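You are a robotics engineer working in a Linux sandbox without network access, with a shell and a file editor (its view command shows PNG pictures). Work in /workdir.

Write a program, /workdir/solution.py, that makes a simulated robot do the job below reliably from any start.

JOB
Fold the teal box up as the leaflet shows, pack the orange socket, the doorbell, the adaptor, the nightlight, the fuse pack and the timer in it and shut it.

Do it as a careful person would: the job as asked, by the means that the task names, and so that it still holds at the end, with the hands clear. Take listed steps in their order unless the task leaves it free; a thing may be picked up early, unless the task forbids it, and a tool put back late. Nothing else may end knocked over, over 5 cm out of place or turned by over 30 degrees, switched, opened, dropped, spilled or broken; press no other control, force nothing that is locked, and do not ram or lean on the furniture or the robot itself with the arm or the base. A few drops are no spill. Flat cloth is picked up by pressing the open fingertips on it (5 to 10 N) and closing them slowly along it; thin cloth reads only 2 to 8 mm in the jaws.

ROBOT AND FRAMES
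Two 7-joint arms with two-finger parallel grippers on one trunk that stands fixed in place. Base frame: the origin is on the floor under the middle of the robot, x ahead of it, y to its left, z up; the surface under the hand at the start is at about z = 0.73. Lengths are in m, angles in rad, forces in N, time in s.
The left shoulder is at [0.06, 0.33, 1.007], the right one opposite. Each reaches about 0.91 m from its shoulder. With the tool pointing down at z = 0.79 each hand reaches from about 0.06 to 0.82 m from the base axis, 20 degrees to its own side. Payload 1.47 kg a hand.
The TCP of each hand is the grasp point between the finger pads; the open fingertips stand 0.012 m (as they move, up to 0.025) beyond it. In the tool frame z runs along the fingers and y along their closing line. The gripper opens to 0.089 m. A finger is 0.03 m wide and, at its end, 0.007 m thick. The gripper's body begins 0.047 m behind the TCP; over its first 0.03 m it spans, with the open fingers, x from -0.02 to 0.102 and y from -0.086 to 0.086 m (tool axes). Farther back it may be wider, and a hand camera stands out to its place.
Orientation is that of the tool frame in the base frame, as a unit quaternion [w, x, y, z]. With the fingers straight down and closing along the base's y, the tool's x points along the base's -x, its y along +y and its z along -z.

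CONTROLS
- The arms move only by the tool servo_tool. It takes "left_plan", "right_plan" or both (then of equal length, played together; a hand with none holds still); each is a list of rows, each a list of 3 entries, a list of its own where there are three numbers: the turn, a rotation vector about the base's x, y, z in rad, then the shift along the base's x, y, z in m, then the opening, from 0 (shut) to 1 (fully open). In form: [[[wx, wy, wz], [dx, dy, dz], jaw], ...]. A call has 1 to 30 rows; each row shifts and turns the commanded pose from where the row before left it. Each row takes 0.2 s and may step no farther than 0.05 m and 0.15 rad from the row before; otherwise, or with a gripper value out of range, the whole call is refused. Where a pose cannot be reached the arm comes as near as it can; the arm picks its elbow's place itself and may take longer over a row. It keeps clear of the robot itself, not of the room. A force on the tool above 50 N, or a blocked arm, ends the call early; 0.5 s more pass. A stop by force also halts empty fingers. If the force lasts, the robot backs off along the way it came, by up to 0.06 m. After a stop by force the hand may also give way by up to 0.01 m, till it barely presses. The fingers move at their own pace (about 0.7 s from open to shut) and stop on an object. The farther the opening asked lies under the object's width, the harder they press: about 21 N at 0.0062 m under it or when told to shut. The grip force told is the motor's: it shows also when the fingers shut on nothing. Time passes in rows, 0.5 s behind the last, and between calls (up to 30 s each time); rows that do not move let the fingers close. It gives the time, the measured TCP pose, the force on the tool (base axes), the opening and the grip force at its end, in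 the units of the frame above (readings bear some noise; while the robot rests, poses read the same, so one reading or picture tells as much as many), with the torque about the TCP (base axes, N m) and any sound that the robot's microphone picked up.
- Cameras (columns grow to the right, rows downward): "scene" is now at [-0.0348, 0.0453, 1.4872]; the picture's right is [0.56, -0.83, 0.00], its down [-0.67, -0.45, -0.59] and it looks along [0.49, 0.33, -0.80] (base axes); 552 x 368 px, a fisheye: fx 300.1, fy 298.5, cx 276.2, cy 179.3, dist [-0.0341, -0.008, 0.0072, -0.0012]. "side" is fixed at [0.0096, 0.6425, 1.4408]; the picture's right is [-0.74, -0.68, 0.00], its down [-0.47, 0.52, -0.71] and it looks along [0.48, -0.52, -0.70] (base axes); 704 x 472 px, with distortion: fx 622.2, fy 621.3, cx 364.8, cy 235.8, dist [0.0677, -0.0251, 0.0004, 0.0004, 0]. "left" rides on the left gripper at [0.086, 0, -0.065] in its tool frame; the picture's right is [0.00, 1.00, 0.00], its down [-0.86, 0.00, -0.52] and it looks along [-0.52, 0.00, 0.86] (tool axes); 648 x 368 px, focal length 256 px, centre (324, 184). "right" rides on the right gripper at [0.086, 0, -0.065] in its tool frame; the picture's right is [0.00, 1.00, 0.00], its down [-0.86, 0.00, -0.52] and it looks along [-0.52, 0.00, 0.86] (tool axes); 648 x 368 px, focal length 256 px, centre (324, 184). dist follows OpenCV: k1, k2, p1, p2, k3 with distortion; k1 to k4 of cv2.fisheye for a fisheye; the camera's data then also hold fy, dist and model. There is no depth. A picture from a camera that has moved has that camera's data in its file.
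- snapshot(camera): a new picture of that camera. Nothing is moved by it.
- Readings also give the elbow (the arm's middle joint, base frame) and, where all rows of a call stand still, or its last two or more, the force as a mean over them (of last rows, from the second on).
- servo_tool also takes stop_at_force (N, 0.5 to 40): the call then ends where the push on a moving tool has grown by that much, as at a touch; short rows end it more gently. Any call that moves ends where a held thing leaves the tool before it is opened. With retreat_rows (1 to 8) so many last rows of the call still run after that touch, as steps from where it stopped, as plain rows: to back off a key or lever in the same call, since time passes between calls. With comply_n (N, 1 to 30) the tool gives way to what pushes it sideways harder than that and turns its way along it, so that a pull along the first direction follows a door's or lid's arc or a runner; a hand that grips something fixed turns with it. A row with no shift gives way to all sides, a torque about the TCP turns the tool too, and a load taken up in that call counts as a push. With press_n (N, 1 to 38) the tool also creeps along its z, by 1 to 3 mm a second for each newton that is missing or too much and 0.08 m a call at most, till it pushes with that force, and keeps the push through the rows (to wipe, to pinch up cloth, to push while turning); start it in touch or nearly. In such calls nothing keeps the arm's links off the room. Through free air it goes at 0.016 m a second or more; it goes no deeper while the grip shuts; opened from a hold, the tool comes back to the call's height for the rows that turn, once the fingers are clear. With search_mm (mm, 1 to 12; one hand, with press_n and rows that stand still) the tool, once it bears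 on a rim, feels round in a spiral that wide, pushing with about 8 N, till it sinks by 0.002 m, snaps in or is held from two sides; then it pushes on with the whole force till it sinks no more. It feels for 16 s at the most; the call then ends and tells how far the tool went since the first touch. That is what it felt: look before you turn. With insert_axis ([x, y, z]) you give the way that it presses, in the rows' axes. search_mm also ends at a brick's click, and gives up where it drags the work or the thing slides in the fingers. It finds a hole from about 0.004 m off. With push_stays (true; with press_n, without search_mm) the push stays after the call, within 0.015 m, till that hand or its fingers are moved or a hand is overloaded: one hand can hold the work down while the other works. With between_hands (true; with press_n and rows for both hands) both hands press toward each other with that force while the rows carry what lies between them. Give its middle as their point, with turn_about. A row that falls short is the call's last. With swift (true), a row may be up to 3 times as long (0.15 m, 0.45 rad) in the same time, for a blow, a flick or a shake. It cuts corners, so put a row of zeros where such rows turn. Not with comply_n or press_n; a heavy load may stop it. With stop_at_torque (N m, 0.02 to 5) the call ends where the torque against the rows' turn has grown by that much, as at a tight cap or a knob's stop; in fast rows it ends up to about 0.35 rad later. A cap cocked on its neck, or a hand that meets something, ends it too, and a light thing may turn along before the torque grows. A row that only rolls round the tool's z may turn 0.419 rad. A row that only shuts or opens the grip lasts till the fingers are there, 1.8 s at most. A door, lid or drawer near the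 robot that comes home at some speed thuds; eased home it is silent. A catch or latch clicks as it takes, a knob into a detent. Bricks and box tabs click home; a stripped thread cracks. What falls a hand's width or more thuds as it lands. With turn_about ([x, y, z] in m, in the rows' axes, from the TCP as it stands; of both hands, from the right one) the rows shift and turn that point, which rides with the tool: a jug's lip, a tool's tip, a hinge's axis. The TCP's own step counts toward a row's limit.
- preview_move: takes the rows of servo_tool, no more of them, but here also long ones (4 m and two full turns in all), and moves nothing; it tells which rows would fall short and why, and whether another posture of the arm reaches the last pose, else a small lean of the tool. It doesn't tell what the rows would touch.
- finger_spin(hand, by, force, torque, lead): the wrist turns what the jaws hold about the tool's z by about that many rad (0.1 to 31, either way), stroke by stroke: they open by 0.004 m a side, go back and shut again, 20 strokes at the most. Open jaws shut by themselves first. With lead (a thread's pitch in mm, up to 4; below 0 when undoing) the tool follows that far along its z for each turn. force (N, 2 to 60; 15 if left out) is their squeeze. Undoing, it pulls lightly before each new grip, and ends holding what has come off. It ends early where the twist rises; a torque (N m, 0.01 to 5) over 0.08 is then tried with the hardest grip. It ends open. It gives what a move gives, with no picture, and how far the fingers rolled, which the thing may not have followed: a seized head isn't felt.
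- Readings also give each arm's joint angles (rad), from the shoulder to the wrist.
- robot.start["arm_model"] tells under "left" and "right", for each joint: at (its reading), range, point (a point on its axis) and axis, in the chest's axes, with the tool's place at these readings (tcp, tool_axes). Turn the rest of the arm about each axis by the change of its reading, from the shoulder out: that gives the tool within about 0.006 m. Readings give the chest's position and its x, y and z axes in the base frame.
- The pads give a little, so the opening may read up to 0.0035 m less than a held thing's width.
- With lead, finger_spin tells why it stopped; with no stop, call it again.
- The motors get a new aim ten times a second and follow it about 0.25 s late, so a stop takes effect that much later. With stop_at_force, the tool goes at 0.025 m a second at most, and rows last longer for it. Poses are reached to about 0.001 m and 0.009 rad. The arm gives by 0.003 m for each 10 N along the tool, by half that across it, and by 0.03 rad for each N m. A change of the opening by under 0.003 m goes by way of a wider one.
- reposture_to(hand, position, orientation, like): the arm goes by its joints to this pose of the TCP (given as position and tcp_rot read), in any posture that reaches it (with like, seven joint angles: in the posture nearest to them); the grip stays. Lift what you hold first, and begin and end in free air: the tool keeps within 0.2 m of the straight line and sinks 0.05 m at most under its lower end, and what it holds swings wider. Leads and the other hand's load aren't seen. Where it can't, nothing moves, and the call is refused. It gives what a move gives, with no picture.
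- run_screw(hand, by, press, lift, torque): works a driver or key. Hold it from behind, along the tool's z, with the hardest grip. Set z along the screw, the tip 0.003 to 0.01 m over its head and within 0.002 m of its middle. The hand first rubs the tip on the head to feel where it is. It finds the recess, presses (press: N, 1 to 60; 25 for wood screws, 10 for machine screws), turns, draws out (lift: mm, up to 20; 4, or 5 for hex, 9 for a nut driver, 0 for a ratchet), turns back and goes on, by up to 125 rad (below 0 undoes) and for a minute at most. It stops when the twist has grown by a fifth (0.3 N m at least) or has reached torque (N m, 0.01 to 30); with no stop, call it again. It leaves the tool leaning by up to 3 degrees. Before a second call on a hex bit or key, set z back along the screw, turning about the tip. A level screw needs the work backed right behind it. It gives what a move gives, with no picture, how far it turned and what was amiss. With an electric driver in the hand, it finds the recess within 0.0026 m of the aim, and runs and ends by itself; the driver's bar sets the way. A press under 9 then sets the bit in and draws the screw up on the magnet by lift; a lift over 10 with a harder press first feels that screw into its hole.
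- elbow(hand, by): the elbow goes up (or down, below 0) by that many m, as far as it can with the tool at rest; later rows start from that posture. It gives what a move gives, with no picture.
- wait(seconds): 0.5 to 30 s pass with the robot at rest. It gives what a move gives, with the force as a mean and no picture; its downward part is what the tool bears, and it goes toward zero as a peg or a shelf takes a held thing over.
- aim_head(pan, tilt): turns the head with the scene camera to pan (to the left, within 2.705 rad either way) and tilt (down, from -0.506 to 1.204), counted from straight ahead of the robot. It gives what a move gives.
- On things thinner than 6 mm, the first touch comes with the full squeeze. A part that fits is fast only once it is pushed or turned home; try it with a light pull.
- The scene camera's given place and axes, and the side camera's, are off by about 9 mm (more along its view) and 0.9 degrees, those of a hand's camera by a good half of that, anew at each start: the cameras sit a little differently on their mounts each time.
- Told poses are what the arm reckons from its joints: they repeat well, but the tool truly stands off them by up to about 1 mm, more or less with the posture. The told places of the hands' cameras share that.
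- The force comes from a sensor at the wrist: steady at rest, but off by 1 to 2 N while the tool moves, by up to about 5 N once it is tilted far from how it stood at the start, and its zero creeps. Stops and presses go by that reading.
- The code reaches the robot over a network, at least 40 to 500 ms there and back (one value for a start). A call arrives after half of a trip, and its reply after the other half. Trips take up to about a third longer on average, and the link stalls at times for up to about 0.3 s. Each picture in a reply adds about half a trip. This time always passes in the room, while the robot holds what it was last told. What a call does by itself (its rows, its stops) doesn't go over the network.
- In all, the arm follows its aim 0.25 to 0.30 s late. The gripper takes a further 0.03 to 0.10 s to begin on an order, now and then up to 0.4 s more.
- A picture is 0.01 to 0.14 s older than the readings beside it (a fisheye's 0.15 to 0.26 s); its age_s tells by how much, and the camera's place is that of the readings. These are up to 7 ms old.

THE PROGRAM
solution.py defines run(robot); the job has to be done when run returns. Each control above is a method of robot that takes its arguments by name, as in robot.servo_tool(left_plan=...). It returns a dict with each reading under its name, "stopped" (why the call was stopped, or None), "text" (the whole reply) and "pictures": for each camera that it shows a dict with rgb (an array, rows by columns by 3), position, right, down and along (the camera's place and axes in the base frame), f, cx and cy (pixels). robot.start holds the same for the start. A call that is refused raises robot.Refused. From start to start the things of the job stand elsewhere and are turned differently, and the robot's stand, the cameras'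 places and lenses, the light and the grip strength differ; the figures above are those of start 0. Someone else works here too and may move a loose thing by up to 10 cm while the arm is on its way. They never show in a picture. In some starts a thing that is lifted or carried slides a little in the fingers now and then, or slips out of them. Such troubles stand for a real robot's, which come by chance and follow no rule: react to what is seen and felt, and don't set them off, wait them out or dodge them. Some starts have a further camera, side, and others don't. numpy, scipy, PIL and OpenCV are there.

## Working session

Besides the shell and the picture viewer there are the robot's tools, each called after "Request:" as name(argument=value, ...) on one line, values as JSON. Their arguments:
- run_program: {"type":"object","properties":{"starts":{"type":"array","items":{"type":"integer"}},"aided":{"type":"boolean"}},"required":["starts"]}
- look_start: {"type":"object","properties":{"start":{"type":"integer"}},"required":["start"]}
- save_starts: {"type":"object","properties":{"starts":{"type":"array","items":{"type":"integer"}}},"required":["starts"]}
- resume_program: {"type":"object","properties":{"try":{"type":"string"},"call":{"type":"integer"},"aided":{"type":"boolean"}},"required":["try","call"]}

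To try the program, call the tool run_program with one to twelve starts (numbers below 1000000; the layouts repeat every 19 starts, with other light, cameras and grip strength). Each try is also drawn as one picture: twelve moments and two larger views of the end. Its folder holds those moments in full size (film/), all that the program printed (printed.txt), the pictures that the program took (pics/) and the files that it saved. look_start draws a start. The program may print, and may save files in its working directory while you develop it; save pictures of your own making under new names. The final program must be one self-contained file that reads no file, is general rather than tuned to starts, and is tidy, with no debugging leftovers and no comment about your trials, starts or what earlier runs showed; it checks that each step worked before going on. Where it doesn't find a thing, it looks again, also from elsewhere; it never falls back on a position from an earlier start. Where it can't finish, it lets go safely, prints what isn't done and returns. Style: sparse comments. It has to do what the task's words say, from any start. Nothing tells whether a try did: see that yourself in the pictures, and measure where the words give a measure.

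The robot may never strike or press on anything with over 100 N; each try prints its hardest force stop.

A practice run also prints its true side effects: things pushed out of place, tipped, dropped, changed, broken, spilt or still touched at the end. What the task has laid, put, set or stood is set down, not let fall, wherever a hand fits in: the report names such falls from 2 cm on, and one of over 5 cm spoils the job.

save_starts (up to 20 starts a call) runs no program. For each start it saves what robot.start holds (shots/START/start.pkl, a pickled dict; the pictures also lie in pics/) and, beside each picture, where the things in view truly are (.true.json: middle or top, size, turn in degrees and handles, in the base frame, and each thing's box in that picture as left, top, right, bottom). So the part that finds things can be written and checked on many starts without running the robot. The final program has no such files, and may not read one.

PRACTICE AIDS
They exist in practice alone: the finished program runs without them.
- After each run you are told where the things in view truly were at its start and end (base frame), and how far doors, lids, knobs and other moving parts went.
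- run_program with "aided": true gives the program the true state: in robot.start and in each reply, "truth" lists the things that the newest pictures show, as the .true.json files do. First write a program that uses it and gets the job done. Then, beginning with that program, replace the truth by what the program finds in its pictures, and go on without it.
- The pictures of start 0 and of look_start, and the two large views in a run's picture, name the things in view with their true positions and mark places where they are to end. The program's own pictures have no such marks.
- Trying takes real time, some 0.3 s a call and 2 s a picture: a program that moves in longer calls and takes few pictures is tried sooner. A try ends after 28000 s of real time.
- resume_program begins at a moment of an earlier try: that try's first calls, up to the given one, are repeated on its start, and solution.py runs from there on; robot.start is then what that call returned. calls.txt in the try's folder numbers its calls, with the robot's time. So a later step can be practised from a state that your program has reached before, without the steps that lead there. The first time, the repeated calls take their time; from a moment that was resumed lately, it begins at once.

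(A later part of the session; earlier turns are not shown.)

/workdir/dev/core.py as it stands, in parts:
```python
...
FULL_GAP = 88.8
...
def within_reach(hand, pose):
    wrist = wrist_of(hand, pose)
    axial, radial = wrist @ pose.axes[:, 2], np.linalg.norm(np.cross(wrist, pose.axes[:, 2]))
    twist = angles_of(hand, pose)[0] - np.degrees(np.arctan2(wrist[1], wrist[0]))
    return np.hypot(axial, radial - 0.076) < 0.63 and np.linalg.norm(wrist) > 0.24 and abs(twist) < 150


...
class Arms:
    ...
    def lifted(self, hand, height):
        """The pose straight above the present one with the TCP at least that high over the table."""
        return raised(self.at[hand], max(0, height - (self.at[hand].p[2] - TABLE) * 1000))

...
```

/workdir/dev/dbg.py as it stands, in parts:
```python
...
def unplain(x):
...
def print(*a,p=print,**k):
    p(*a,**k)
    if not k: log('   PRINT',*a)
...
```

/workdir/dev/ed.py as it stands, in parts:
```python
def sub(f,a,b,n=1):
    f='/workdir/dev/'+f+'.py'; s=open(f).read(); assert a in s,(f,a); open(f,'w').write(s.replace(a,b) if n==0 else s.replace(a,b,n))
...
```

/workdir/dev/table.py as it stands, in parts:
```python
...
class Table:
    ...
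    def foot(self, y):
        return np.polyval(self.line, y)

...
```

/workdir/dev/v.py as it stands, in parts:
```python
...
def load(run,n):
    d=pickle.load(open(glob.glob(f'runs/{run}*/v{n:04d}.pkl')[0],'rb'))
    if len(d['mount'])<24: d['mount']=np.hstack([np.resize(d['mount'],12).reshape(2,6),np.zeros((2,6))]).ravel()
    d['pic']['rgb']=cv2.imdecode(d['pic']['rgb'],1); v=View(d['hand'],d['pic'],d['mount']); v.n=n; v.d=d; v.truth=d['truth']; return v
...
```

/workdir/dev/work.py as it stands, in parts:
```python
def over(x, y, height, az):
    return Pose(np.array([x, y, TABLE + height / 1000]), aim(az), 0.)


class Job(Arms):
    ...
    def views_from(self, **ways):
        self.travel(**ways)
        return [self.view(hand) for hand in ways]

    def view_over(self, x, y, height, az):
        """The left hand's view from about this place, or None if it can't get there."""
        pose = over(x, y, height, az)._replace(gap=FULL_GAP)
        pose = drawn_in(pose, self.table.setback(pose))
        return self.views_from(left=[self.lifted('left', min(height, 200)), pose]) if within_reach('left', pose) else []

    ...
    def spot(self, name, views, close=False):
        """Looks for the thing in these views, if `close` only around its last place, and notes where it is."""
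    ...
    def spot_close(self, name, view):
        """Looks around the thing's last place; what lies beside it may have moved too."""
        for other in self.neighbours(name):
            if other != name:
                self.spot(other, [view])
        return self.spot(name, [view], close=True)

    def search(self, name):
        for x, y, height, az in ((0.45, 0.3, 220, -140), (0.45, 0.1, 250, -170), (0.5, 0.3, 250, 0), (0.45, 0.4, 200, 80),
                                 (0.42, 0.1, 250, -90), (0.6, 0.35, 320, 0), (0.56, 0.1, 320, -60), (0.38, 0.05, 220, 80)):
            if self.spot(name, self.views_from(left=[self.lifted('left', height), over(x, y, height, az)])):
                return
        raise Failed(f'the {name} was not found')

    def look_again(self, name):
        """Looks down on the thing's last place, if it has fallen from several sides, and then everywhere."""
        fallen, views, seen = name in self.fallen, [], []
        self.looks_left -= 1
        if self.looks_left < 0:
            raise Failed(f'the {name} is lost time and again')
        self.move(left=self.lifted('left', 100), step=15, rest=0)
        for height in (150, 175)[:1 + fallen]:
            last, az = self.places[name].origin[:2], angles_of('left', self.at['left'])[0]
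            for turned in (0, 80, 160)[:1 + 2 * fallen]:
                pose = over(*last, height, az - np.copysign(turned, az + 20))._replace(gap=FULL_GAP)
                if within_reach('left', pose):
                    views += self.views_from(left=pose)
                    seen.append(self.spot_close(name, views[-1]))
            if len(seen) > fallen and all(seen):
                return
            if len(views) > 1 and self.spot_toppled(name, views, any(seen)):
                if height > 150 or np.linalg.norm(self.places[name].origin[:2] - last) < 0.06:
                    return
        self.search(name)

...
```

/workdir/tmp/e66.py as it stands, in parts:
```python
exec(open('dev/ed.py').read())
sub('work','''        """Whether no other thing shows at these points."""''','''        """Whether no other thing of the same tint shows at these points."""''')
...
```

```bash
cd /workdir && cat dev/main.py && cat dev/things.py && cat dev/mk dev/final dev/lg && cat dev/dbg.py
```

```text
STEPS = (('look over the table', Job.survey, Job.surveyed),
         ('clear a space', clear_space, space_cleared),
         ('slide the blank there', slide_blank, blank_placed),
         ('lift the side walls', lift_sides, partial(sides_stand, usual=18, least=11)),
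         ('fold the side walls up', fold_sides, partial(sides_stand, usual=81, least=68)),
         *((f'fold the {end} ear on the {side} side in', partial(fold_ear, su=su, sv=sv), partial(ear_in, su=su, sv=sv))
           for end, sv in (('front', 1), ('back', -1)) for side, su in (('far', 1), ('near', -1))),
         ('fold and lock the front wall', fold_front, front_locked),
         ('fold the back wall up', fold_back, back_up),
         ('fold the wings of the lid', fold_wings, wings_in),
         ('fold the flap', fold_flap, flap_in),
         ('turn the box', turn_box, box_turned),
         ('pack the things', pack_all, all_packed),
         ('lower the lid', lower_lid, partial(lid_beyond, least=135)),
         ('tuck the flap in', tuck_flap, partial(lid_beyond, least=174)))


def carry_out(job, name, act, check):
    for attempt in range(4):
        try:
            act(job)
        except Failed as trouble:
            print(f'Trouble while trying to {name}: {trouble}')
            job.let_go()
        if check(job):
            return
    raise Failed(f'four attempts to {name} have failed')


def run(robot):
    job = Job(robot)
    for done, step in enumerate(STEPS):
        try:
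            carry_out(job, *step)
        except Failed as trouble:
            job.let_go()
            print(f'Stopped: {trouble}. Not done: ' + ', '.join(name for name, *_ in STEPS[done:]))
            return
    print('The box is folded, packed and shut.')


def likeliest(pairs):
    return max(pairs, key=lambda pair: pair[0])


class Thing:
    """A block that lies flat. Its frame is under the middle of its body, with x along it, toward any pins."""

    def __init__(self, size, fillet, tint, patches=None, pins=0, flat=True):
        self.length, self.width, self.height = self.size = size
        self.fillet, self.tint, self.pins, self.flat = fillet, tint, pins, flat
        patches = patches or (lambda x, y: tint)
        half = np.array([self.length, self.width, 0]) / 2
        top = np.mgrid[-1:1:9j, -1:1:7j, 0:1].reshape(3, -1).T * (half - 3.5) + (0, 0, self.height)
        shades = np.array([patches(*p[:2]) for p in top])
        self.patches = {colour: top[shades == colour] for colour in sorted(set(shades)) if colour}
        self.mark = patches(self.length / 4, 0)
        rim = [(*(out * half + t * side), *out) for way, side in (np.eye(3)[[0, 1]], np.eye(3)[[1, 0]])
               for out in (way, -way) for t in np.linspace(-1, 1, 12) * (side @ half - 5)]
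        self.rim, self.out = np.array(rim)[:, :3], np.array(rim)[:, 3:]
        ends = [(self.length / 2 + x, y, 12) for x in np.linspace(0, pins, 4) for y in (-10, 0, 10)]
        self.shell = np.vstack([self.rim + (0, 0, self.height), ends])
        self.top = top

    def face_down(self):
        return Thing(self.size, self.fillet, self.tint, None, self.pins)

    def toppled(self, *size):
        """A rough block for the thing when it stands on its side or leans on something."""
        return Thing(size, 0, self.tint, flat=False)

    def beside(self, frame, points):
        """How far outside the thing's outline each point is, seen from above."""
        x, y, _ = np.moveaxis(frame.local(points), -1, 0)
        return np.minimum(np.maximum(abs(x) - self.length / 2, abs(y) - self.width / 2),
                          np.maximum(abs(x - self.pins) - self.length / 2, abs(y) - 12))

    def contour(self, eye, beyond=0.):
        """The outline as seen from these places in the thing's frame: the foot of near sides, the top of far ones."""
        look = eye[..., None, :] - self.rim - (0, 0, self.height / 2)
        slope = np.arctan2(np.sum(look * self.out, -1), look[..., 2])[..., None]
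        z = np.where(slope > 0, self.fillet, self.height - self.fillet) - self.fillet * np.sin(slope)
        return self.rim + (beyond + self.fillet * (np.cos(slope) - 1)) * self.out + z * (0, 0, 1)

    def merit(self, view, origins, axes):
        """How well the colours bear out the thing at each of these places; 1 at best."""
        def placed(points):
            return origins[:, None] + points @ axes.T / 1000
        top = np.concatenate([view.vote(colour, placed(points)) for colour, points in self.patches.items()], 1)
        around = view.vote(self.tint, placed(self.contour((view.eye.origin - origins) @ axes * 1000, 4)))
        return 0.6 * top.mean(1) - 0.4 * around.mean(1)

    def worth(self, view, frame):
        return self.merit(view, frame.origin[None], frame.axes)[0]

    def pin_merit(self, view, frame):
        pins = np.array([[(self.length / 2 + x, y + dy, 10) for dy in (-2, -1, 0, 1, 2)]
                         for x in (6, 9, 12, 15) for y in (-9.5, 9.5)])
        between = np.array([(self.length / 2 + x, 0, 10) for x in (6, 9, 12, 15)])
        return (view.vote('gold', frame.point(pins)).max(1).mean() - view.vote('gold', frame.point(between)).mean()) / 2

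    def fitted(self, view, frame):
        """The frame that fits the edges, and the share of them that is seen."""
        def errors(x):
            moved = frame.sub((*x[:2], 0), turn(z=x[2]))
            return np.append((np.sum((view.pixels(moved.point(rim)) - uv) * outward, 1) - offset)[seen], x / 20)

        for millimetres in (4, 2.5, 1.5):
            rim = self.contour(frame.local(view.eye.origin))
            near = rim[:, 2] < self.height / 2
            brow = self.rim - 0.3 * self.fillet * self.out + (0, 0, self.height - 0.3 * self.fillet)
            rim, out = np.vstack([rim, brow[near]]), np.vstack([self.out, self.out[near]])
            uv, ahead, outer = (view.pixels(frame.point(rim + d)) for d in (0, np.cross(out, (0, 0, 1)), out))
            outward = unit((ahead - uv)[:, ::-1] * (1, -1))
            reach = max(1.5, round(2 * millimetres * np.median(abs(np.sum((outer - uv) * outward, 1)))) / 2)
            offset = view.edges(uv, outward, reach, False)
            seen = np.isfinite(offset)
            x = least_squares(errors, np.zeros(3), loss='cauchy', f_scale=reach / 3, max_nfev=10).x
            frame = frame.sub((*x[:2], 0), turn(z=x[2]))
        return frame, seen.mean()

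    def near(self, view, point):
        """The best place for the thing around this point, and its merit."""
        frame = Frame(point, np.eye(3))
        for span, yaws, slack in ((16, np.arange(0, 360, 12), 0), (4, np.arange(-12, 13, 3), 0.02)):
            origins = frame.origin + np.mgrid[-span:span:9j, -span:span:9j, 0:1].reshape(3, -1).T / 1000
            merits = np.array([self.merit(view, origins, turn(z=frame.yaw + yaw)) for yaw in yaws])
            if merits.max() < 0.2:
                return 0., None
            turned, shifted = np.argwhere(merits >= merits.max() - slack)[:None if slack else 1].T
            frame = Frame(origins[shifted].mean(0), turn(z=frame.yaw + yaws[turned].mean()))
        frame, seen = self.fitted(view, frame)
        if self.pins:
            turned = [frame.sub((0, 0, 0), turn(z=angle)) for angle in (0, 90, 180, 270)]
            frame, seen = self.fitted(view, max(turned, key=lambda f: self.worth(view, f) + self.pin_merit(view, f)))
        return 0.7 * self.worth(view, frame) + 0.3 * seen, frame

    def find(self, view, allowed):
        """The likeliest place of the thing in this view among the points that `allowed` accepts, and its merit."""
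        grid = np.mgrid[0.1:0.9:0.004, -0.6:0.7:0.004, 0:1].transpose(1, 2, 3, 0)[:, :, 0] + (0, 0, TABLE)
        marked = np.maximum(view.vote(self.mark, grid + (0, 0, self.height / 1000)), 0)
        peaks = (cv2.blur(marked, (6, 6)) - cv2.blur(marked, (30, 30))) * allowed(grid)
        found = [(0., None)]
        while len(found) < 9 and peaks.max() > 0.25 and found[-1][0] < 0.93:
            i, j = np.unravel_index(peaks.argmax(), peaks.shape)
            blob = np.zeros(peaks.shape, bool)
            blob[max(i - 12, 0):i + 13, max(j - 12, 0):j + 13] = True
            found.append(self.near(view, grid[blob & (peaks > 0.6 * peaks[i, j])].mean(0)))
            peaks[blob] = 0
        return likeliest(found)

    def posed(self, votes, rays, seed):
        """The middle and axes near `seed` at which the thing covers the silhouettes best, and the share borne out.
        Each view has its direction in `rays`, and its silhouette spread over cells of 4 mm in `votes`."""
        face = np.mgrid[-1:1:2j, -0.9:0.9:5j, -0.9:0.9:5j].reshape(3, -1)
        faces = np.hstack([np.roll(face, k, 0) for k in range(3)]) * np.divide(self.size, 8)[:, None]
        chance = np.random.default_rng(0)
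        middles, turns = np.tile(seed, (2000, 1)), Rotation.random(2000, chance)
        for spread in np.geomspace(2, 0.15, 10):
            middles = middles + chance.normal(0, spread, middles.shape)
            turns = Rotation.from_rotvec(chance.normal(0, spread / 8, middles.shape)) * turns
            cells = np.moveaxis(middles[..., None] + turns.as_matrix() @ faces, 1, 0)
            areas = abs(rays @ turns.as_matrix()) / self.size
            seen = np.stack([map_coordinates(vote, cells, order=1, cval=-1).reshape(-1, 3, 50).mean(2) for vote in votes], 1)
            askew = abs(turns.as_matrix()[:, 2]).min(1)
            best = np.repeat(np.argsort(-np.sum(areas * seen, (1, 2)) * (1 - 0.15 * askew))[:100], 20)
            middles, turns = middles[best], turns[best]
        return middles[0], turns[0].as_matrix(), np.average(seen[best[0]], weights=areas[best[0]])

    def upright_block(self, middle, axes):
        """The block round the thing in this pose, with its frame at the height from which it is best gripped."""
        level = axes[:, abs(axes[2]).argmin()]
        yaw = np.degrees(np.arctan2(level[1], level[0]))
        length, width, height = abs(turn(z=-yaw) @ axes) @ self.size
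        below = min(20, (middle[2] - TABLE) * 1000)
        frame = Frame(middle - (0, 0, below / 1000), turn(z=yaw + 90 * (width > length)))
        return self.toppled(max(length, width), min(length, width), below + height / 2), frame


def dial(x, y):
    return 'blue' if 8 < np.hypot(x, y) < 16 else 'grey' if np.hypot(x, y) > 22 else ''


THINGS = {
    'nightlight': Thing((42, 36, 20), 2.5, 'cold', lambda x, y: 'pink' if x > 3 else 'white' if x < -3 else '', 18),
    'orange socket': Thing((90, 37, 21), 3, 'orange'),
    'doorbell': Thing((68, 30, 18), 3, 'cold', lambda x, y: 'white' if x > -5 or abs(y) > 10 else ''),
    'fuse pack': Thing((50, 34, 20), 0, 'yellow'),
    'adaptor': Thing((36, 34, 20), 3, 'cold', lambda x, y: 'black', 18),
    'timer': Thing((44, 44, 18), 3, 'cold', dial, 18)}
#!/usr/bin/env python3
"""mk [from=RUN:STEP] [until=N] [trust=0|1] [peek=0|1] [tries=N]"""
import sys,glob,base64,zlib,pickle,os
os.chdir('/workdir')
o=dict(a.split('=') for a in sys.argv[1:]); state=[]
for rk in o['from'].split(',') if 'from' in o else ():
    r,k=rk.split(':'); d=glob.glob(f'runs/{r}*')[0] if not os.path.isdir('runs/'+r) else 'runs/'+r
    raw=open(f'{d}/state{k}.pkl','rb').read(); state.append(base64.b64encode(zlib.compress(raw)).decode()); print(d,'call',pickle.loads(raw)['calls'])
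src=f"TRAYDROPS={o.get('traydrops',0)}\nBOXDROPS={o.get('boxdrops',0)}\nTEST_TUMBLE={o.get('tumble',0)}\nDROPS={o.get('drops',0)}\n"+''.join(open(f'dev/{n}.py').read() for n in 'core see things table work items fold main dbg'.split())
src+=f"STATE={state!r}\nUNTIL={o.get('until',99)}\nTRUST={o.get('trust',0)}\nPEEK={o.get('peek',0)}\nTRIES={o.get('tries',2)}\n"
open('solution.py','w').write(src); compile(src,'solution.py','exec')
#!/bin/sh
cd /workdir && cat dev/core.py dev/see.py dev/things.py dev/table.py dev/work.py dev/items.py dev/fold.py dev/main.py > solution.py && python3 -m py_compile solution.py && wc solution.py
#!/bin/bash
# lg RUN [pattern]
for d in runs/$1*; do echo "## $d"; grep -E "${2:-FAILED|NOT DONE|LOST|MOVED|False|PRINT|END|Error}" $d/log.txt | sed 's/ J\[[^]]*\]//g' | cut -c1-${W:-200}; done


# ---- development aids
TEST_TUMBLE=globals().get('TEST_TUMBLE',0)
import time, pickle, base64, zlib, sys, traceback
np.set_printoptions(precision=1, suppress=True, linewidth=250)
def log(*a):
    with open('log.txt','a') as f: print(*a,file=f)
NAMES={'front':'front wall','top':'wall top','inner':'inner wall','back':'back wall','lid':'lid','flap':'lid flap'}
for su,w in ((1,'left'),(-1,'right')):
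    NAMES['side',su]=w+' side'; NAMES['wing',su]=w+' lid wing'; NAMES['ear',su,1]=w+' front ear'; NAMES['ear',su,-1]=w+' back ear'
LID=['back','lid','flap']+WINGS
def short(n): return ''.join(w[0] for w in NAMES[n].split())
class Spy:
    drop=None
    def dropping(s,kw):
        rows=[list(r) for r in kw['left_plan']]; gone=np.cumsum([np.linalg.norm(r[1]) for r in rows]); left,s.drop=s.drop,None
        if rows[-1][2]>0: return s.servo_tool(**kw)
        if gone[-1]<left:
            r=s.servo_tool(**kw); s.drop=left-gone[-1]; return r
        k=int(np.argmax(gone>=left)); rows=rows[:k+2]
        for r in rows[k:]: r[2]=min(1,(s.width+8)/88.8)
        s.servo_tool(**{**kw,'left_plan':rows}); r=dict(s.servo_tool(left_plan=[[[0,0,0],[0,0,0],0]]*3)); log('   FORCED DROP',s.calls)
        r['stopped']='held thing'; r['text']+=f'\nstopped in row {len(rows)} the held thing left'; return r
    def __init__(s,robot,calls): s.r,s.calls,s.start,s.Refused,s.truth,s.shots=robot,calls,robot.start,robot.Refused,{},[]
    def __getattr__(s,k):
        def call(**kw):
            if k=='servo_tool' and s.drop is not None and 'left_plan' in kw and 'right_plan' not in kw: return s.dropping(kw)
            s.calls+=1; r=getattr(s.r,k)(**kw)
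            if k!='snapshot':
                with open('trace.pkl','ab') as f: pickle.dump((s.calls,k,kw,{a:b for a,b in r.items() if a not in ('pictures','truth')}),f)
            s.seen={t['name']:t for t in r.get('truth',[])}; s.truth.update(s.seen); return r
        return call
def plain(x):
    if isinstance(x,Frame): return ('F',x.origin,x.axes)
    if isinstance(x,Card): return ('C',plain(x.box),x.angles)
    if isinstance(x,Table): return ('T',vars(x))
    if isinstance(x,Mounts): return ('M',x.values,x.weight)
    if isinstance(x,Pose): return ('P',*x)
    if isinstance(x,Thing): return ('G',vars(x))
    if isinstance(x,dict): return {k:plain(v) for k,v in x.items()}
    return x
def unplain(x):
    if isinstance(x,dict): return {k:unplain(v) for k,v in x.items()}
    if isinstance(x,tuple) and x and isinstance(x[0],str):
        if x[0]=='F': return Frame(*x[1:])
        if x[0]=='C': return Card(unplain(x[1]),x[2])
        if x[0]=='M': t=Mounts(x[1]); t.weight=x[2]; return t
        if x[0]=='P': return Pose(*x[1:])
        if x[0]=='G': t=Thing.__new__(Thing); vars(t).update(x[1]); return t
        if x[0]=='T': t=Table.__new__(Table); vars(t).update(x[1]); return t
    return x
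def true_item(t,th):
    return Frame((*t['centre'][:2],TABLE),turn(z=t['yaw']-90*(t['size'][1]>t['size'][0]))).sub((-th.pins/2,0,0))
class Dbg(Job):
    def __init__(s,robot):
        super().__init__(Spy(robot,0)); s.step=0
        s.aided='truth' in robot.start; s.drops=0; s.rng=np.random.default_rng(int(robot.start['pictures']['left']['rgb'].sum()) if robot.start.get('pictures',{}).get('left') else 0)
        if STATE:
            d=min((unplain(pickle.loads(zlib.decompress(base64.b64decode(x)))) for x in STATE),key=lambda d:sum(np.linalg.norm(d['at'][h].p-robot.start[h+'_position']) for h in HANDS)); s.robot.calls=d.pop('calls'); d.pop('start',0); vars(s).update(d); s.step=globals().get('STEP',s.step)
            if len(s.mounts.values)<24: s.mounts=Mounts(np.hstack([s.mounts.values.reshape(2,6),np.zeros((2,6))]).ravel()); s.mounts.weight*=20
    def save(s):
        d={k:v for k,v in vars(s).items() if k not in ('robot','state','aided','rng')}; d['calls']=s.robot.calls; d['start']={k:v for k,v in s.robot.start.items() if 'joint' in k}
        pickle.dump(plain(d),open(f'state{s.step}.pkl','wb'))
    def move(s,**k):
        hands=[h for h in HANDS if h in k]; f=sys._getframe(1)
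        while f.f_code.co_name in ('both','travel','jaws','views_from','look','measured_from'): f=f.f_back
        try: return super().move(**k)
        finally: s.rep(f'{f.f_code.co_name}:{f.f_lineno}',hands)
    def rep(s,tag,hands=HANDS):
        st=s.state; t=f"[{s.robot.calls} {st['time_s']:.0f}] {tag}"; F=s.box if s.card else Frame.on_table(0,0,0)
        for h in hands:
            p=F.local(st[h+'_position'])
            t+=f" |{h[0]} {p} e{p-F.local(s.at[h].p)} F{s.force(h)@F.axes} g{s.gap(h):.1f} J{np.degrees(st[h+'_joint angles']).round().astype(int)}"
        for l in st['text'].split('\n'):
            if 'out of reach' in l or not l.startswith(('left','right','time','chest','head','truth')): t+=' || '+('touch' if 'as much as was asked' in l else l[:170])
        log(t)
    def view(s,hand):
        pic=s.call('snapshot',camera=hand)['pictures'][hand]
        v=View(hand,pic,s.mounts.values); v.n=s.robot.calls
        pickle.dump(dict(hand=hand,pic={**pic,'rgb':cv2.imencode('.png',pic['rgb'])[1]},mount=s.mounts.values,truth=s.robot.truth,card=plain(s.card),at=plain(s.at),places=plain(s.places)),open(f'v{v.n:04d}.pkl','wb'))
        return v
    def grasps(s,hand,least,most):
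        ok=super().grasps(hand,least,most)
        if ok and s.gap(hand)>14 and s.rng.random()<DROPS*(1 if s.step>2 else .4) and s.drops<4:
            s.robot.width=s.gap(hand); s.robot.drop=s.rng.uniform(.04,.5 if s.step>2 else .25); s.drops+=1
        if ok and hand=='left' and s.gap(hand)<14 and s.step in (11,13) and s.rng.random()<BOXDROPS and s.drops<2:
            s.robot.width=s.gap(hand)+10; s.robot.drop=s.rng.uniform(.03,.12 if s.step==13 else .3); s.drops+=1
        return ok
    def travel(s,**ways):
        way=ways.get('left')
        if s.step==14 and 'left' in s.held and isinstance(way,list) and s.in_tray(way[-1].p) and not s.in_tray(s.at['left'].p) and s.drops<4 and s.rng.random()<TRAYDROPS:
            total=np.linalg.norm(np.diff([s.at['left'].p]+[p.p for p in way],axis=0),axis=1).sum(); u=s.box.local(way[-1].p)[0]
            s.robot.width=s.gap('left'); s.robot.drop=total-s.rng.uniform(.025,(135-u)/1000); s.drops+=1
        super().travel(**ways)
    def true_card(s):
        T=s.robot.truth; b=T['teal box']
        return Card(Frame.on_table(*b['centre'][:2],(b['yaw'])%360-180),{**s.card.angles,**{n:T['teal box '+w]['now'] for n,w in NAMES.items() if 'teal box '+w in s.fresh}})
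    def refresh(s,cams):
        s.fresh={}
        for c in cams:
            try: s.robot.snapshot(camera=c); s.fresh.update(s.robot.seen)
            except s.robot.Refused: pass
    def peek(s,tag,*hands):
        if not PEEK: return
        s.fresh={}
        for h in hands or HANDS: s.view(h); s.fresh.update(s.robot.seen)
        if s.aided:
            c=s.true_card(); log('   peek',tag,s.box.local(c.box.origin)[:2],round(c.box.yaw-s.box.yaw,1),' '.join(f'{short(n)}={c.angles[n]:.0f}' for n in NAMES if 'teal box '+NAMES[n] in s.fresh and abs(c.angles[n])>.5))
    def tell(s,tag,cams=('left','right','scene')):
        if not s.aided: return
        s.refresh(cams); T=s.fresh; t=''
        for n,w in (('teal box lid','lid'),('teal box lid flap','flap'),('teal box front wall','front'),('teal box','base'),('teal box inside','in')):
            if n in T: t+=f' {w}{s.box.local(T[n]["centre"]) if "centre" in T[n] else ""}'
        log('   tell',tag,t,' '.join(f'{short(n)}={T["teal box "+NAMES[n]]["now"]:.0f}' for n in LID+SIDES+EARS[2:] if 'teal box '+NAMES[n] in T))
    def measure(s,scans,loose=(),states=(),views=None):
        s.fresh={}
        if not views:
            views=[]
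            for h in HANDS: views.append(s.view(h)); s.fresh.update(s.robot.seen)
        else: s.fresh=dict(s.robot.seen)
        before=s.card; t0=time.process_time()
        pickle.dump(dict(card=plain(s.card),scans=scans,loose=loose,states=states,views=[v.n for v in views]),open(f'm{s.robot.calls:04d}.pkl','wb'))
        try: super().measure(scans,loose,states,views)
        except Failed:
            log('   LOST')
            if not (s.aided and TRUST): raise
        t=f'   fit {s.robot.calls} {s.box.origin[:2]*1000} {s.box.yaw:.1f} sup{s.card.support(views)} {time.process_time()-t0:.0f}s '.replace('np.int64','')
        if s.aided:
            c=s.true_card()
            log(t,'err',c.box.local(s.box.origin)[:2],round(s.box.yaw-c.box.yaw,1),' '.join(f'{short(n)}={s.card.angles[n]:.0f}/{c.angles[n]:.0f}' for n in NAMES if (n in scans or 'teal box '+NAMES[n] in s.fresh) and (n in scans or abs(c.angles[n]-s.card.angles[n])>3.5)))
            if TRUST: s.card=Card(s.box if np.linalg.norm(c.box.local(s.box.origin))<2 and abs(s.box.yaw-c.box.yaw)<1 else c.box,c.angles)
        else: log(t,' '.join(f'{short(n)}={s.card.angles[n]:.0f}' for n in NAMES if abs(s.card.angles[n])>.5))
        return s.card.angles
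    def spot(s,name,views,close=False):
        old=s.places.get(name); t0=time.process_time(); ok=super().spot(name,views,close); t=f'   spot {name} {ok} '; th=s.things[name]
        if name in s.fallen: t+=f'fallen v{views[0].n} {time.process_time()-t0:.0f}s '+('up ' if th is THINGS[name] else 'down ' if th.flat else f'BLOT {th.length:.0f}x{th.width:.0f} ')
        if ok and old and np.linalg.norm(old.origin-s.places[name].origin)>.008: t+=f'MOVED {1000*np.linalg.norm(old.origin-s.places[name].origin):.0f} '
        if ok:
            f=s.places[name]; t+=f'{f.origin[:2]*1000} {f.yaw:.0f}'+(f' tray{s.box.local(f.origin)}' if s.in_tray(f.origin) else '')
            if name in s.robot.truth:
                g=true_item(s.robot.truth[name],THINGS[name]); per=360 if THINGS[name].pins else 180
                t+=f' err {g.local(f.origin)[:2]} {(f.yaw-g.yaw+per/2)%per-per/2:.0f}'+(f' z{(f.origin[2]-TABLE)*1000+th.height/2:.0f}/{s.robot.truth[name]["centre"][2]*1000-730:.0f}' if name in s.fallen else '')
        log(t); return ok
    def spot_toppled(s,name,views,flat):
        keep=Thing.posed; got=[]
        def posed(*a): got.append(keep(*a)); return got[-1]
        Thing.posed=posed; corner=Frame.on_table(*s.places[name].origin[:2] - 0.16, 0).sub((0, 0, -4))
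        t0=time.process_time(); ok=super().spot_toppled(name,views,flat); Thing.posed=keep; cell,axes,share=got[0]; mid=corner.point(cell*4); T=s.robot.truth.get(name); th=s.things[name]
        log(f'   toppled {name} {ok} flat {flat}->{th.flat} fallen v{",".join(str(v.n) for v in views)} {time.process_time()-t0:.0f}s share {share:.2f} box{s.box.local(mid)} up{abs(axes[2])*10} size{np.array(th.size)}'+(f' err{(mid-T["centre"])*1000}' if T else '')); return ok
def print(*a,p=print,**k):
    p(*a,**k)
    if not k: log('   PRINT',*a)
def tumble(job):
    def drop(job,name):
        grip=take(job,name,True)
        if not grip: return
        other=job.rng.choice([n for n in THINGS if n!=name]); mode=job.rng.integers(3); f=job.places[other]; th=THINGS[name]
        at=Frame.on_table(*(np.clip(f.origin[:2]+job.rng.normal(size=2)*.02,(.36,.2),(.6,.4))),job.rng.uniform(-30,30)-grip.az)
        pose=raised(hand_at(th,at,grip._replace(tilt=(0,-50,-65)[mode])),45)
        job.travel(left=[job.lifted('left',75),pose]); job.move(left=job.at['left']._replace(gap=span_of(th,grip)+20)) ; job.held.clear()
        job.jaws(left=0); log('   FORCED DROP',name,mode,job.robot.calls); raise Slipped()
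    for name in job.rng.permutation(list(THINGS))[:4]:
        name=str(name); handle(job,drop,name); clear_space(job); log('   CLEARED',space_cleared(job))
if TEST_TUMBLE: STEPS=STEPS[:2]+(('tumble',tumble,lambda j:True),)
def run(robot):
    job=Dbg(robot)
    try:
        for k in range(job.step,min(UNTIL if UNTIL>0 else job.step-UNTIL,len(STEPS))):
            job.step=k; job.save(); name,act,check=STEPS[k]; log(f'== {k} {name} call {job.robot.calls} t {job.state["time_s"]:.0f}')
            def checked(job):
                ok=check(job)
                if not ok: log('   NOT DONE')
                return ok
            carry_out(job,name,act,checked)
            if k==0: log('   table',round(job.table.edge,3),job.table.line*1000,job.table.leaflet[0]*1000,job.mounts.values,job.box.origin*1000,job.box.yaw)
        job.step=k+1; job.save(); log('== END',job.robot.calls,job.state['time_s'])
    except Exception as e:
        log('== FAILED',repr(e) if isinstance(e,Failed) else traceback.format_exc()); job.refresh(('side','scene','left','right')); job.let_go()
```

```bash
cd /workdir && W=150 dev/lg 065_start140 | sed -n 1,140p | cut -c1-170 | tail -70; ls runs/065_start140 runs/065_start141
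```

```text
## runs/065_start140
   NOT DONE
   PRINT Trouble while trying to fold and lock the front wall: the inner wall does not close against the front wall
   NOT DONE
   PRINT Trouble while trying to fold and lock the front wall: the inner wall does not close against the front wall
   NOT DONE
   PRINT Trouble while trying to fold and lock the front wall: the inner wall does not close against the front wall
   NOT DONE
== FAILED Failed('four attempts to fold and lock the front wall have failed')
runs/065_start140:
calls.txt
film
film.png
log.txt
m0060.pkl
m0081.pkl
m0090.pkl
m0099.pkl
m0109.pkl
m0119.pkl
m0130.pkl
m0164.pkl
m0192.pkl
m0220.pkl
m0248.pkl
pics
printed.txt
solution.py
state0.pkl
state1.pkl
state2.pkl
state3.pkl
state4.pkl
state5.pkl
state6.pkl
state7.pkl
state8.pkl
state9.pkl
trace.pkl
v0006.pkl
v0007.pkl
v0010.pkl
v0011.pkl
v0013.pkl
v0014.pkl
v0017.pkl
v0018.pkl
v0021.pkl
v0023.pkl
v0034.pkl
v0036.pkl
v0038.pkl
v0050.pkl
v0059.pkl
v0060.pkl
v0080.pkl
v0081.pkl
v0089.pkl
v0090.pkl
v0098.pkl
v0099.pkl
v0108.pkl
v0109.pkl
v0118.pkl
v0119.pkl
v0129.pkl
v0130.pkl
v0163.pkl
v0164.pkl
v0191.pkl
v0192.pkl
v0219.pkl
v0220.pkl
v0247.pkl
v0248.pkl

runs/065_start141:
calls.txt
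film
film.png
log.txt
pics
printed.txt
solution.py
state0.pkl
state1.pkl
trace.pkl
v0005.pkl
v0006.pkl
v0009.pkl
v0010.pkl
v0012.pkl
v0013.pkl
v0016.pkl
v0017.pkl
v0019.pkl
v0021.pkl
v0026.pkl
v0028.pkl
v0033.pkl
v0035.pkl
v0046.pkl
v0048.pkl
v0050.pkl
v0057.pkl
v0059.pkl
v0062.pkl
v0065.pkl
v0067.pkl
v0078.pkl
v0081.pkl
v0083.pkl
v0087.pkl
v0089.pkl
v0100.pkl
v0103.pkl
v0105.pkl
v0109.pkl
v0112.pkl
v0120.pkl
```

```bash
cd /workdir && cat dev/ed.py && cat > tmp/e1.py <<'EOF'
exec(open('dev/ed.py').read())
sub('work','''        """The left hand's view from about this place, or None if it can't get there."""''','''        """The left hand's view from about this place; none if it can't get there."""''')
sub('work','''        for x, y, height, az in ((0.45, 0.3, 220, -140), (0.45, 0.1, 250, -170), (0.5, 0.3, 250, 0), (0.45, 0.4, 200, 80),
                                 (0.42, 0.1, 250, -90), (0.6, 0.35, 320, 0), (0.56, 0.1, 320, -60), (0.38, 0.05, 220, 80)):
            if self.spot(name, self.views_from(left=[self.lifted('left', height), over(x, y, height, az)])):
                return
''','''        for place in ((0.45, 0.3, 220, -140), (0.45, 0.1, 250, -170), (0.5, 0.3, 250, 0), (0.45, 0.4, 200, 80),
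                      (0.42, 0.1, 250, -90), (0.6, 0.35, 320, 0), (0.56, 0.1, 320, -60), (0.38, 0.05, 220, 80)):
            if any(self.spot(name, [view]) for view in self.view_over(*place)):
                return
''')
sub('work','''                pose = over(*last, height, az - np.copysign(turned, az + 20))._replace(gap=FULL_GAP)
                if within_reach('left', pose):
                    views += self.views_from(left=pose)
                    seen.append(self.spot_close(name, views[-1]))
''','''                for view in self.view_over(*last, height, az - np.copysign(turned, az + 20)):
                    views.append(view)
                    seen.append(self.spot_close(name, view))
''')
EOF
python3 tmp/e1.py; W=230 dev/lg 065_start141 'spot|grasp|close_in|FAILED|PRINT|table|shove' | head -70; python3 - <<'EOF'
import pickle,glob
src=''.join(open(f'dev/{n}.py').read() for n in 'core see things table work items fold main dbg'.split())
exec(src)
for f in sorted(glob.glob('runs/06[45]*/state1.pkl')):
    d=unplain(pickle.load(open(f,'rb')))
    t=d['table']; print(f[5:18],round(t.edge,3),t.line.round(3)*1000,t.leaflet[0]*1000,len(t.leaflet), [f"{n[:3]} {p.origin[0]*1000:.0f},{p.origin[1]*1000:.0f}" for n,p in d['places'].items() if p.origin[0]>t.foot(p.origin[1])-.12])
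EOF
```

```text
def sub(f,a,b,n=1):
    f='/workdir/dev/'+f+'.py'; s=open(f).read(); assert a in s,(f,a); open(f,'w').write(s.replace(a,b) if n==0 else s.replace(a,b,n))
def between(f,a,b,new):
    f='/workdir/dev/'+f+'.py'; s=open(f).read(); i=s.index(a); j=s.index(b,i+1) if b else len(s); open(f,'w').write(s[:i]+new+s[j:])
## runs/065_start141
== 0 look over the table call 0 t 0
   spot nightlight True [712.3 185.5] 127
   spot orange socket True [350.5 176.9] 103
   spot doorbell True [587.7 109.6] 91
   spot fuse pack True [473.1 287.2] 95
   spot adaptor True [423.  137.1] 61
   spot timer True [535.5 345.6] -69
   table 0.295 [-121.   660.3] [647. 110. 730.] [-3.1 -4.3  6.7 -0.2 -0.2 -0.7 -0.5 -0.  -0.7  0.1  0.   0.   1.6 -4.7 -1.9  0.2  0.3 -0.   0.5  0.  -0.3  0.1 -0.  -0.1] [ 486.3 -100.5  730. ] 5.033098273236474
[18 41] close_in:1081 |l [250.  265.2 152.2] e[-0.3  0.1  0.3] F[-0.4 -0.4  0.1] g47.6
   spot nightlight True [714.5 186.3] 128
[20 44] close_in:1081 |l [252.2 266.6  73.4] e[-0.3  0.8 -0.5] F[-0.3 -0.2 -0.2] g47.6
   spot nightlight True [714. 187.] 127
[22 46] grasp:1099 |l [251.7 265.5  56.4] e[-0.4 -1.  -0.5] F[-0.6  0.7  1. ] g47.6
[23 47] grasp:1100 |l [251.3 266.2  51.8] e[0. 0. 0.] F[-0.4 -0.1 -1. ] g47.6 || touch
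[24 48] grasp:1110 |l [253.3 266.3  78.9] e[ 1.2 -0.2  2. ] F[ 0.1 -0.2 -0.3] g47.6
[25 51] close_in:1081 |l [253.2 266.4 154.3] e[ 1.1 -0.1  2.4] F[-0.  -0.3  0. ] g47.6
   spot nightlight True [714.3 186.5] 128
[27 54] close_in:1081 |l [252.5 265.6  74.3] e[ 0.2 -0.4  0.4] F[-0.2 -0.2 -0.4] g47.6
   spot nightlight True [713.8 186.8] 127
[29 55] grasp:1099 |l [252.2 266.4  57.7] e[0.3 0.  0.8] F[ 0.   0.  -0.2] g47.6
[30 57] grasp:1100 |l [251.9 266.5  36.7] e[0. 0. 0.] F[-0.1 -0.1 -0.3] g47.6 || touch
[31 59] grasp:1110 |l [252.2 265.7  77.6] e[ 0.3 -0.6  0.7] F[-0.2  0.  -0.1] g47.6
[32 61] close_in:1081 |l [252.8 266.  152.7] e[ 0.9 -0.3  0.8] F[ 0.1 -0.1 -0.1] g47.6
   spot nightlight True [714.5 186.2] 127
[34 64] close_in:1081 |l [251.9 266.3  72.5] e[-0.6  0.6 -1.4] F[-0.6 -0.1 -0.3] g47.6
   spot nightlight True [713.9 186.8] 127
[36 65] grasp:1099 |l [252.7 265.9  57.9] e[ 0.8 -0.3  1. ] F[ 0.1 -0.1 -0.6] g47.6
[37 67] grasp:1100 |l [252.5 266.2  33.4] e[ 0.6 -0.   1.5] F[-0.5  1.   0.8] g47.6
[38 68] grasp:1102 |l [252.5 265.9  33.7] e[ 0.6 -0.3  0.5] F[-0.3 -0.2 -0.6] g36.1
   spot nightlight True [714.4 273.8] 180
[47 83] close_in:1081 |l [-111.7  288.7  150.7] e[-0.8  0.4 -1. ] F[-0.3 -0.1 -0.2] g48.4
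   spot adaptor True [423.6 136.9] 61
   spot orange socket True [351.1 176.8] 102
[49 85] close_in:1081 |l [-109.7  288.5   73.7] e[ 0.6  0.4 -0. ] F[-0.1  0.  -0.1] g48.4
   spot adaptor True [423.7 136.8] 61
   spot orange socket True [351.3 176.7] 102
[51 86] grasp:1099 |l [-110.   288.    57.5] e[0.1 0.  0.8] F[-0.2  0.  -0.2] g48.4
[52 88] grasp:1100 |l [-110.7  288.1   32.2] e[-0.6  0.1  0.5] F[-0.1 -0.1 -0.1] g48.4
[53 90] grasp:1102 |l [-109.9  287.6   33.2] e[ 0.2 -0.4  0. ] F[-0.4 -0.2  0. ] g36.7
   spot orange socket True fallen v57 0s up MOVED 33 [352.6 189.2] 114
   spot orange socket True fallen v59 0s up [352.1 189.4] 114
   spot orange socket True fallen v62 0s up [352.1 189.6] 114
[64 110] close_in:1081 |l [-109.1  301.2  153. ] e[-0.8  0.4  1.3] F[-0.2 -0.3 -0.3] g48.7
   spot orange socket True fallen v65 0s up [352.7 189. ] 114
[66 111] close_in:1081 |l [-108.2  300.7   73.6] e[-0.5  0.5 -0.1] F[-0.3  0.   0. ] g48.7
   spot orange socket True fallen v67 0s up [352.7 188.8] 114
[68 113] grasp:1099 |l [-107.4  300.1   57.2] e[0.4 0.1 0.5] F[-0.3  0.   0. ] g48.7
[69 115] grasp:1100 |l [-107.6  299.6   31.7] e[ 0.1 -0.3 -0. ] F[-0.2  0.  -0.1] g48.7
[70 116] grasp:1102 |l [-106.8  299.8   33.6] e[ 0.9 -0.2  0.4] F[-0.2  0.  -0.2] g36.7
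   spot orange socket True fallen v78 0s up [354.  274.9] 0
   spot orange socket True fallen v81 0s up [354.2 274.8] 0
   spot orange socket True fallen v83 0s up [353.5 274.6] 0
[86 144] close_in:1081 |l [-42.6 243.4 153. ] e[-1.   1.5  0.8] F[-0.4 -0.3 -0.2] g45.6
   spot adaptor True [423.2 137. ] 61
[88 146] close_in:1081 |l [-43.  242.1  74. ] e[-1.  -0.1 -0.2] F[-0.3 -0.2  0.2] g45.6
   spot adaptor True [423.2 136.6] 61
[90 147] grasp:1099 |l [-41.7 241.1  57.5] e[ 0.4 -0.7  0.3] F[-0.  -0.3  0. ] g45.6
[91 149] grasp:1100 |l [-41.8 241.4  32.6] e[ 0.3 -0.4  0.4] F[-0.3  0.1  0. ] g45.6
[92 150] grasp:1102 |l [-41.  241.9  33.5] e[1.  0.1 0.1] F[-0.2 -0.1 -0.1] g33.9
   spot adaptor True [416.  350.6] 46
[102 168] close_in:1081 |l [119.5 201.1 153.3] e[0.1 0.7 0.6] F[-0.1  0.1 -0.2] g42.0
   spot doorbell True [588.6 109. ] 91
[104 170] close_in:1081 |l [120.4 199.6  75.1] e[ 0.1 -0.2  0.4] F[-0.2 -0.2 -0.3] g42.0
   spot doorbell True MOVED 74 [662.3 104.7] 91
[108 177] close_in:1081 |l [115.2 216.4 129.2] e[-0.6 -0.  -0.3] F[ 0.6 -0.1  0.7] g80.1 || left hand out of reach, approached as far as the arm can: row 1
   spot doorbell True [662.1 107.2] 91
[111 179] close_in:1081 |l [160.4 203.1  67.2] e[-0.2 -0.1 -0.3] F[0.5 0.1 0.7] g80.1 || left hand out of reach, approached as far as the arm can: row 1
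   spot doorbell True [662.5 106.5] 91
[113 181] grasp:1099 |l [171.6 198.8  54.9] e[ 1.  -0.2  0.9] F[ 0.7 -0.1  0.8] g80.1
064_start118/ 0.345 [-148.  792.] [772.9 130.  730. ] 1363 ['nig 667,79', 'ada 747,206']
064_start119/ 0.3 [228. 805.] [828. 100. 730.] 1363 []
064_start120/ 0.205 [262. 653.] [679.6 100.  730. ] 1363 []
064_start121/ 0.25 [ 73. 689.] [701.2 165.  730. ] 1363 ['doo 643,293']
064_start122/ 0.3 [-116.  662.] [649.1 110.  730. ] 1363 ['nig 715,185', 'doo 590,110', 'tim 538,345']
064_start123/ 0.25 [258. 658.] [722.9 250.  730. ] 1363 ['ada 619,299']
064_start124/ 0.3 [ 31. 783.] [788.4 165.  730. ] 1363 ['ada 680,131']
064_start125/ 0.3 [ 70. 780.] [787.1  95.  730. ] 1363 []
064_start126/ 0.3 [-49. 802.] [788.3 280.  730. ] 1363 []
064_start127/ 0.25 [-225.  607.] [619.5 -55.  730. ] 1363 ['nig 549,255', 'doo 491,73', 'ada 484,168', 'tim 572,60']
064_start128/ 0.25 [-194.  652.] [646.1  30.  730. ] 1363 ['ora 499,213', 'ada 564,125', 'tim 651,188']
064_start129/ 0.2 [-166.  603.] [579.1 145.  730. ] 1363 ['nig 507,169', 'tim 624,211']
065_start130/ 0.2 [-161.  620.] [601.3 115.  730. ] 1363 ['doo 556,164', 'fus 503,289', 'ada 642,238']
065_start131/ 0.205 [-161.  664.] [651.  80. 730.] 1363 ['nig 581,-53', 'fus 524,245']
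065_start132/ 0.295 [-225.  790.] [754.9 155.  730. ] 1363 ['nig 659,228', 'tim 655,126']
065_start133/ 0.205 [ 44. 569.] [574.8 140.  730. ] 1363 ['fus 615,217', 'ada 504,373', 'tim 515,251']
065_start134/ 0.205 [-67. 629.] [624.5  75.  730. ] 1363 ['nig 615,288', 'doo 584,172']
065_start135/ 0.345 [-68. 791.] [792.6 -20.  730. ] 1363 ['nig 712,-45', 'ada 722,126']
065_start136/ 0.25 [-144.  720.] [707.8  85.  730. ] 1363 ['fus 643,146', 'tim 638,-35']
065_start137/ 0.345 [-146.  792.] [772.5 130.  730. ] 1363 ['nig 668,79', 'ada 747,205']
065_start138/ 0.295 [225. 803.] [826.8 105.  730. ] 1363 []
065_start139/ 0.205 [259. 650.] [672.4  85.  730. ] 1363 []
065_start140/ 0.25 [ 70. 688.] [699.9 165.  730. ] 1363 ['doo 641,293']
065_start141/ 0.295 [-121.  660.] [647. 110. 730.] 1363 ['nig 712,185', 'doo 588,110', 'tim 535,346']
```

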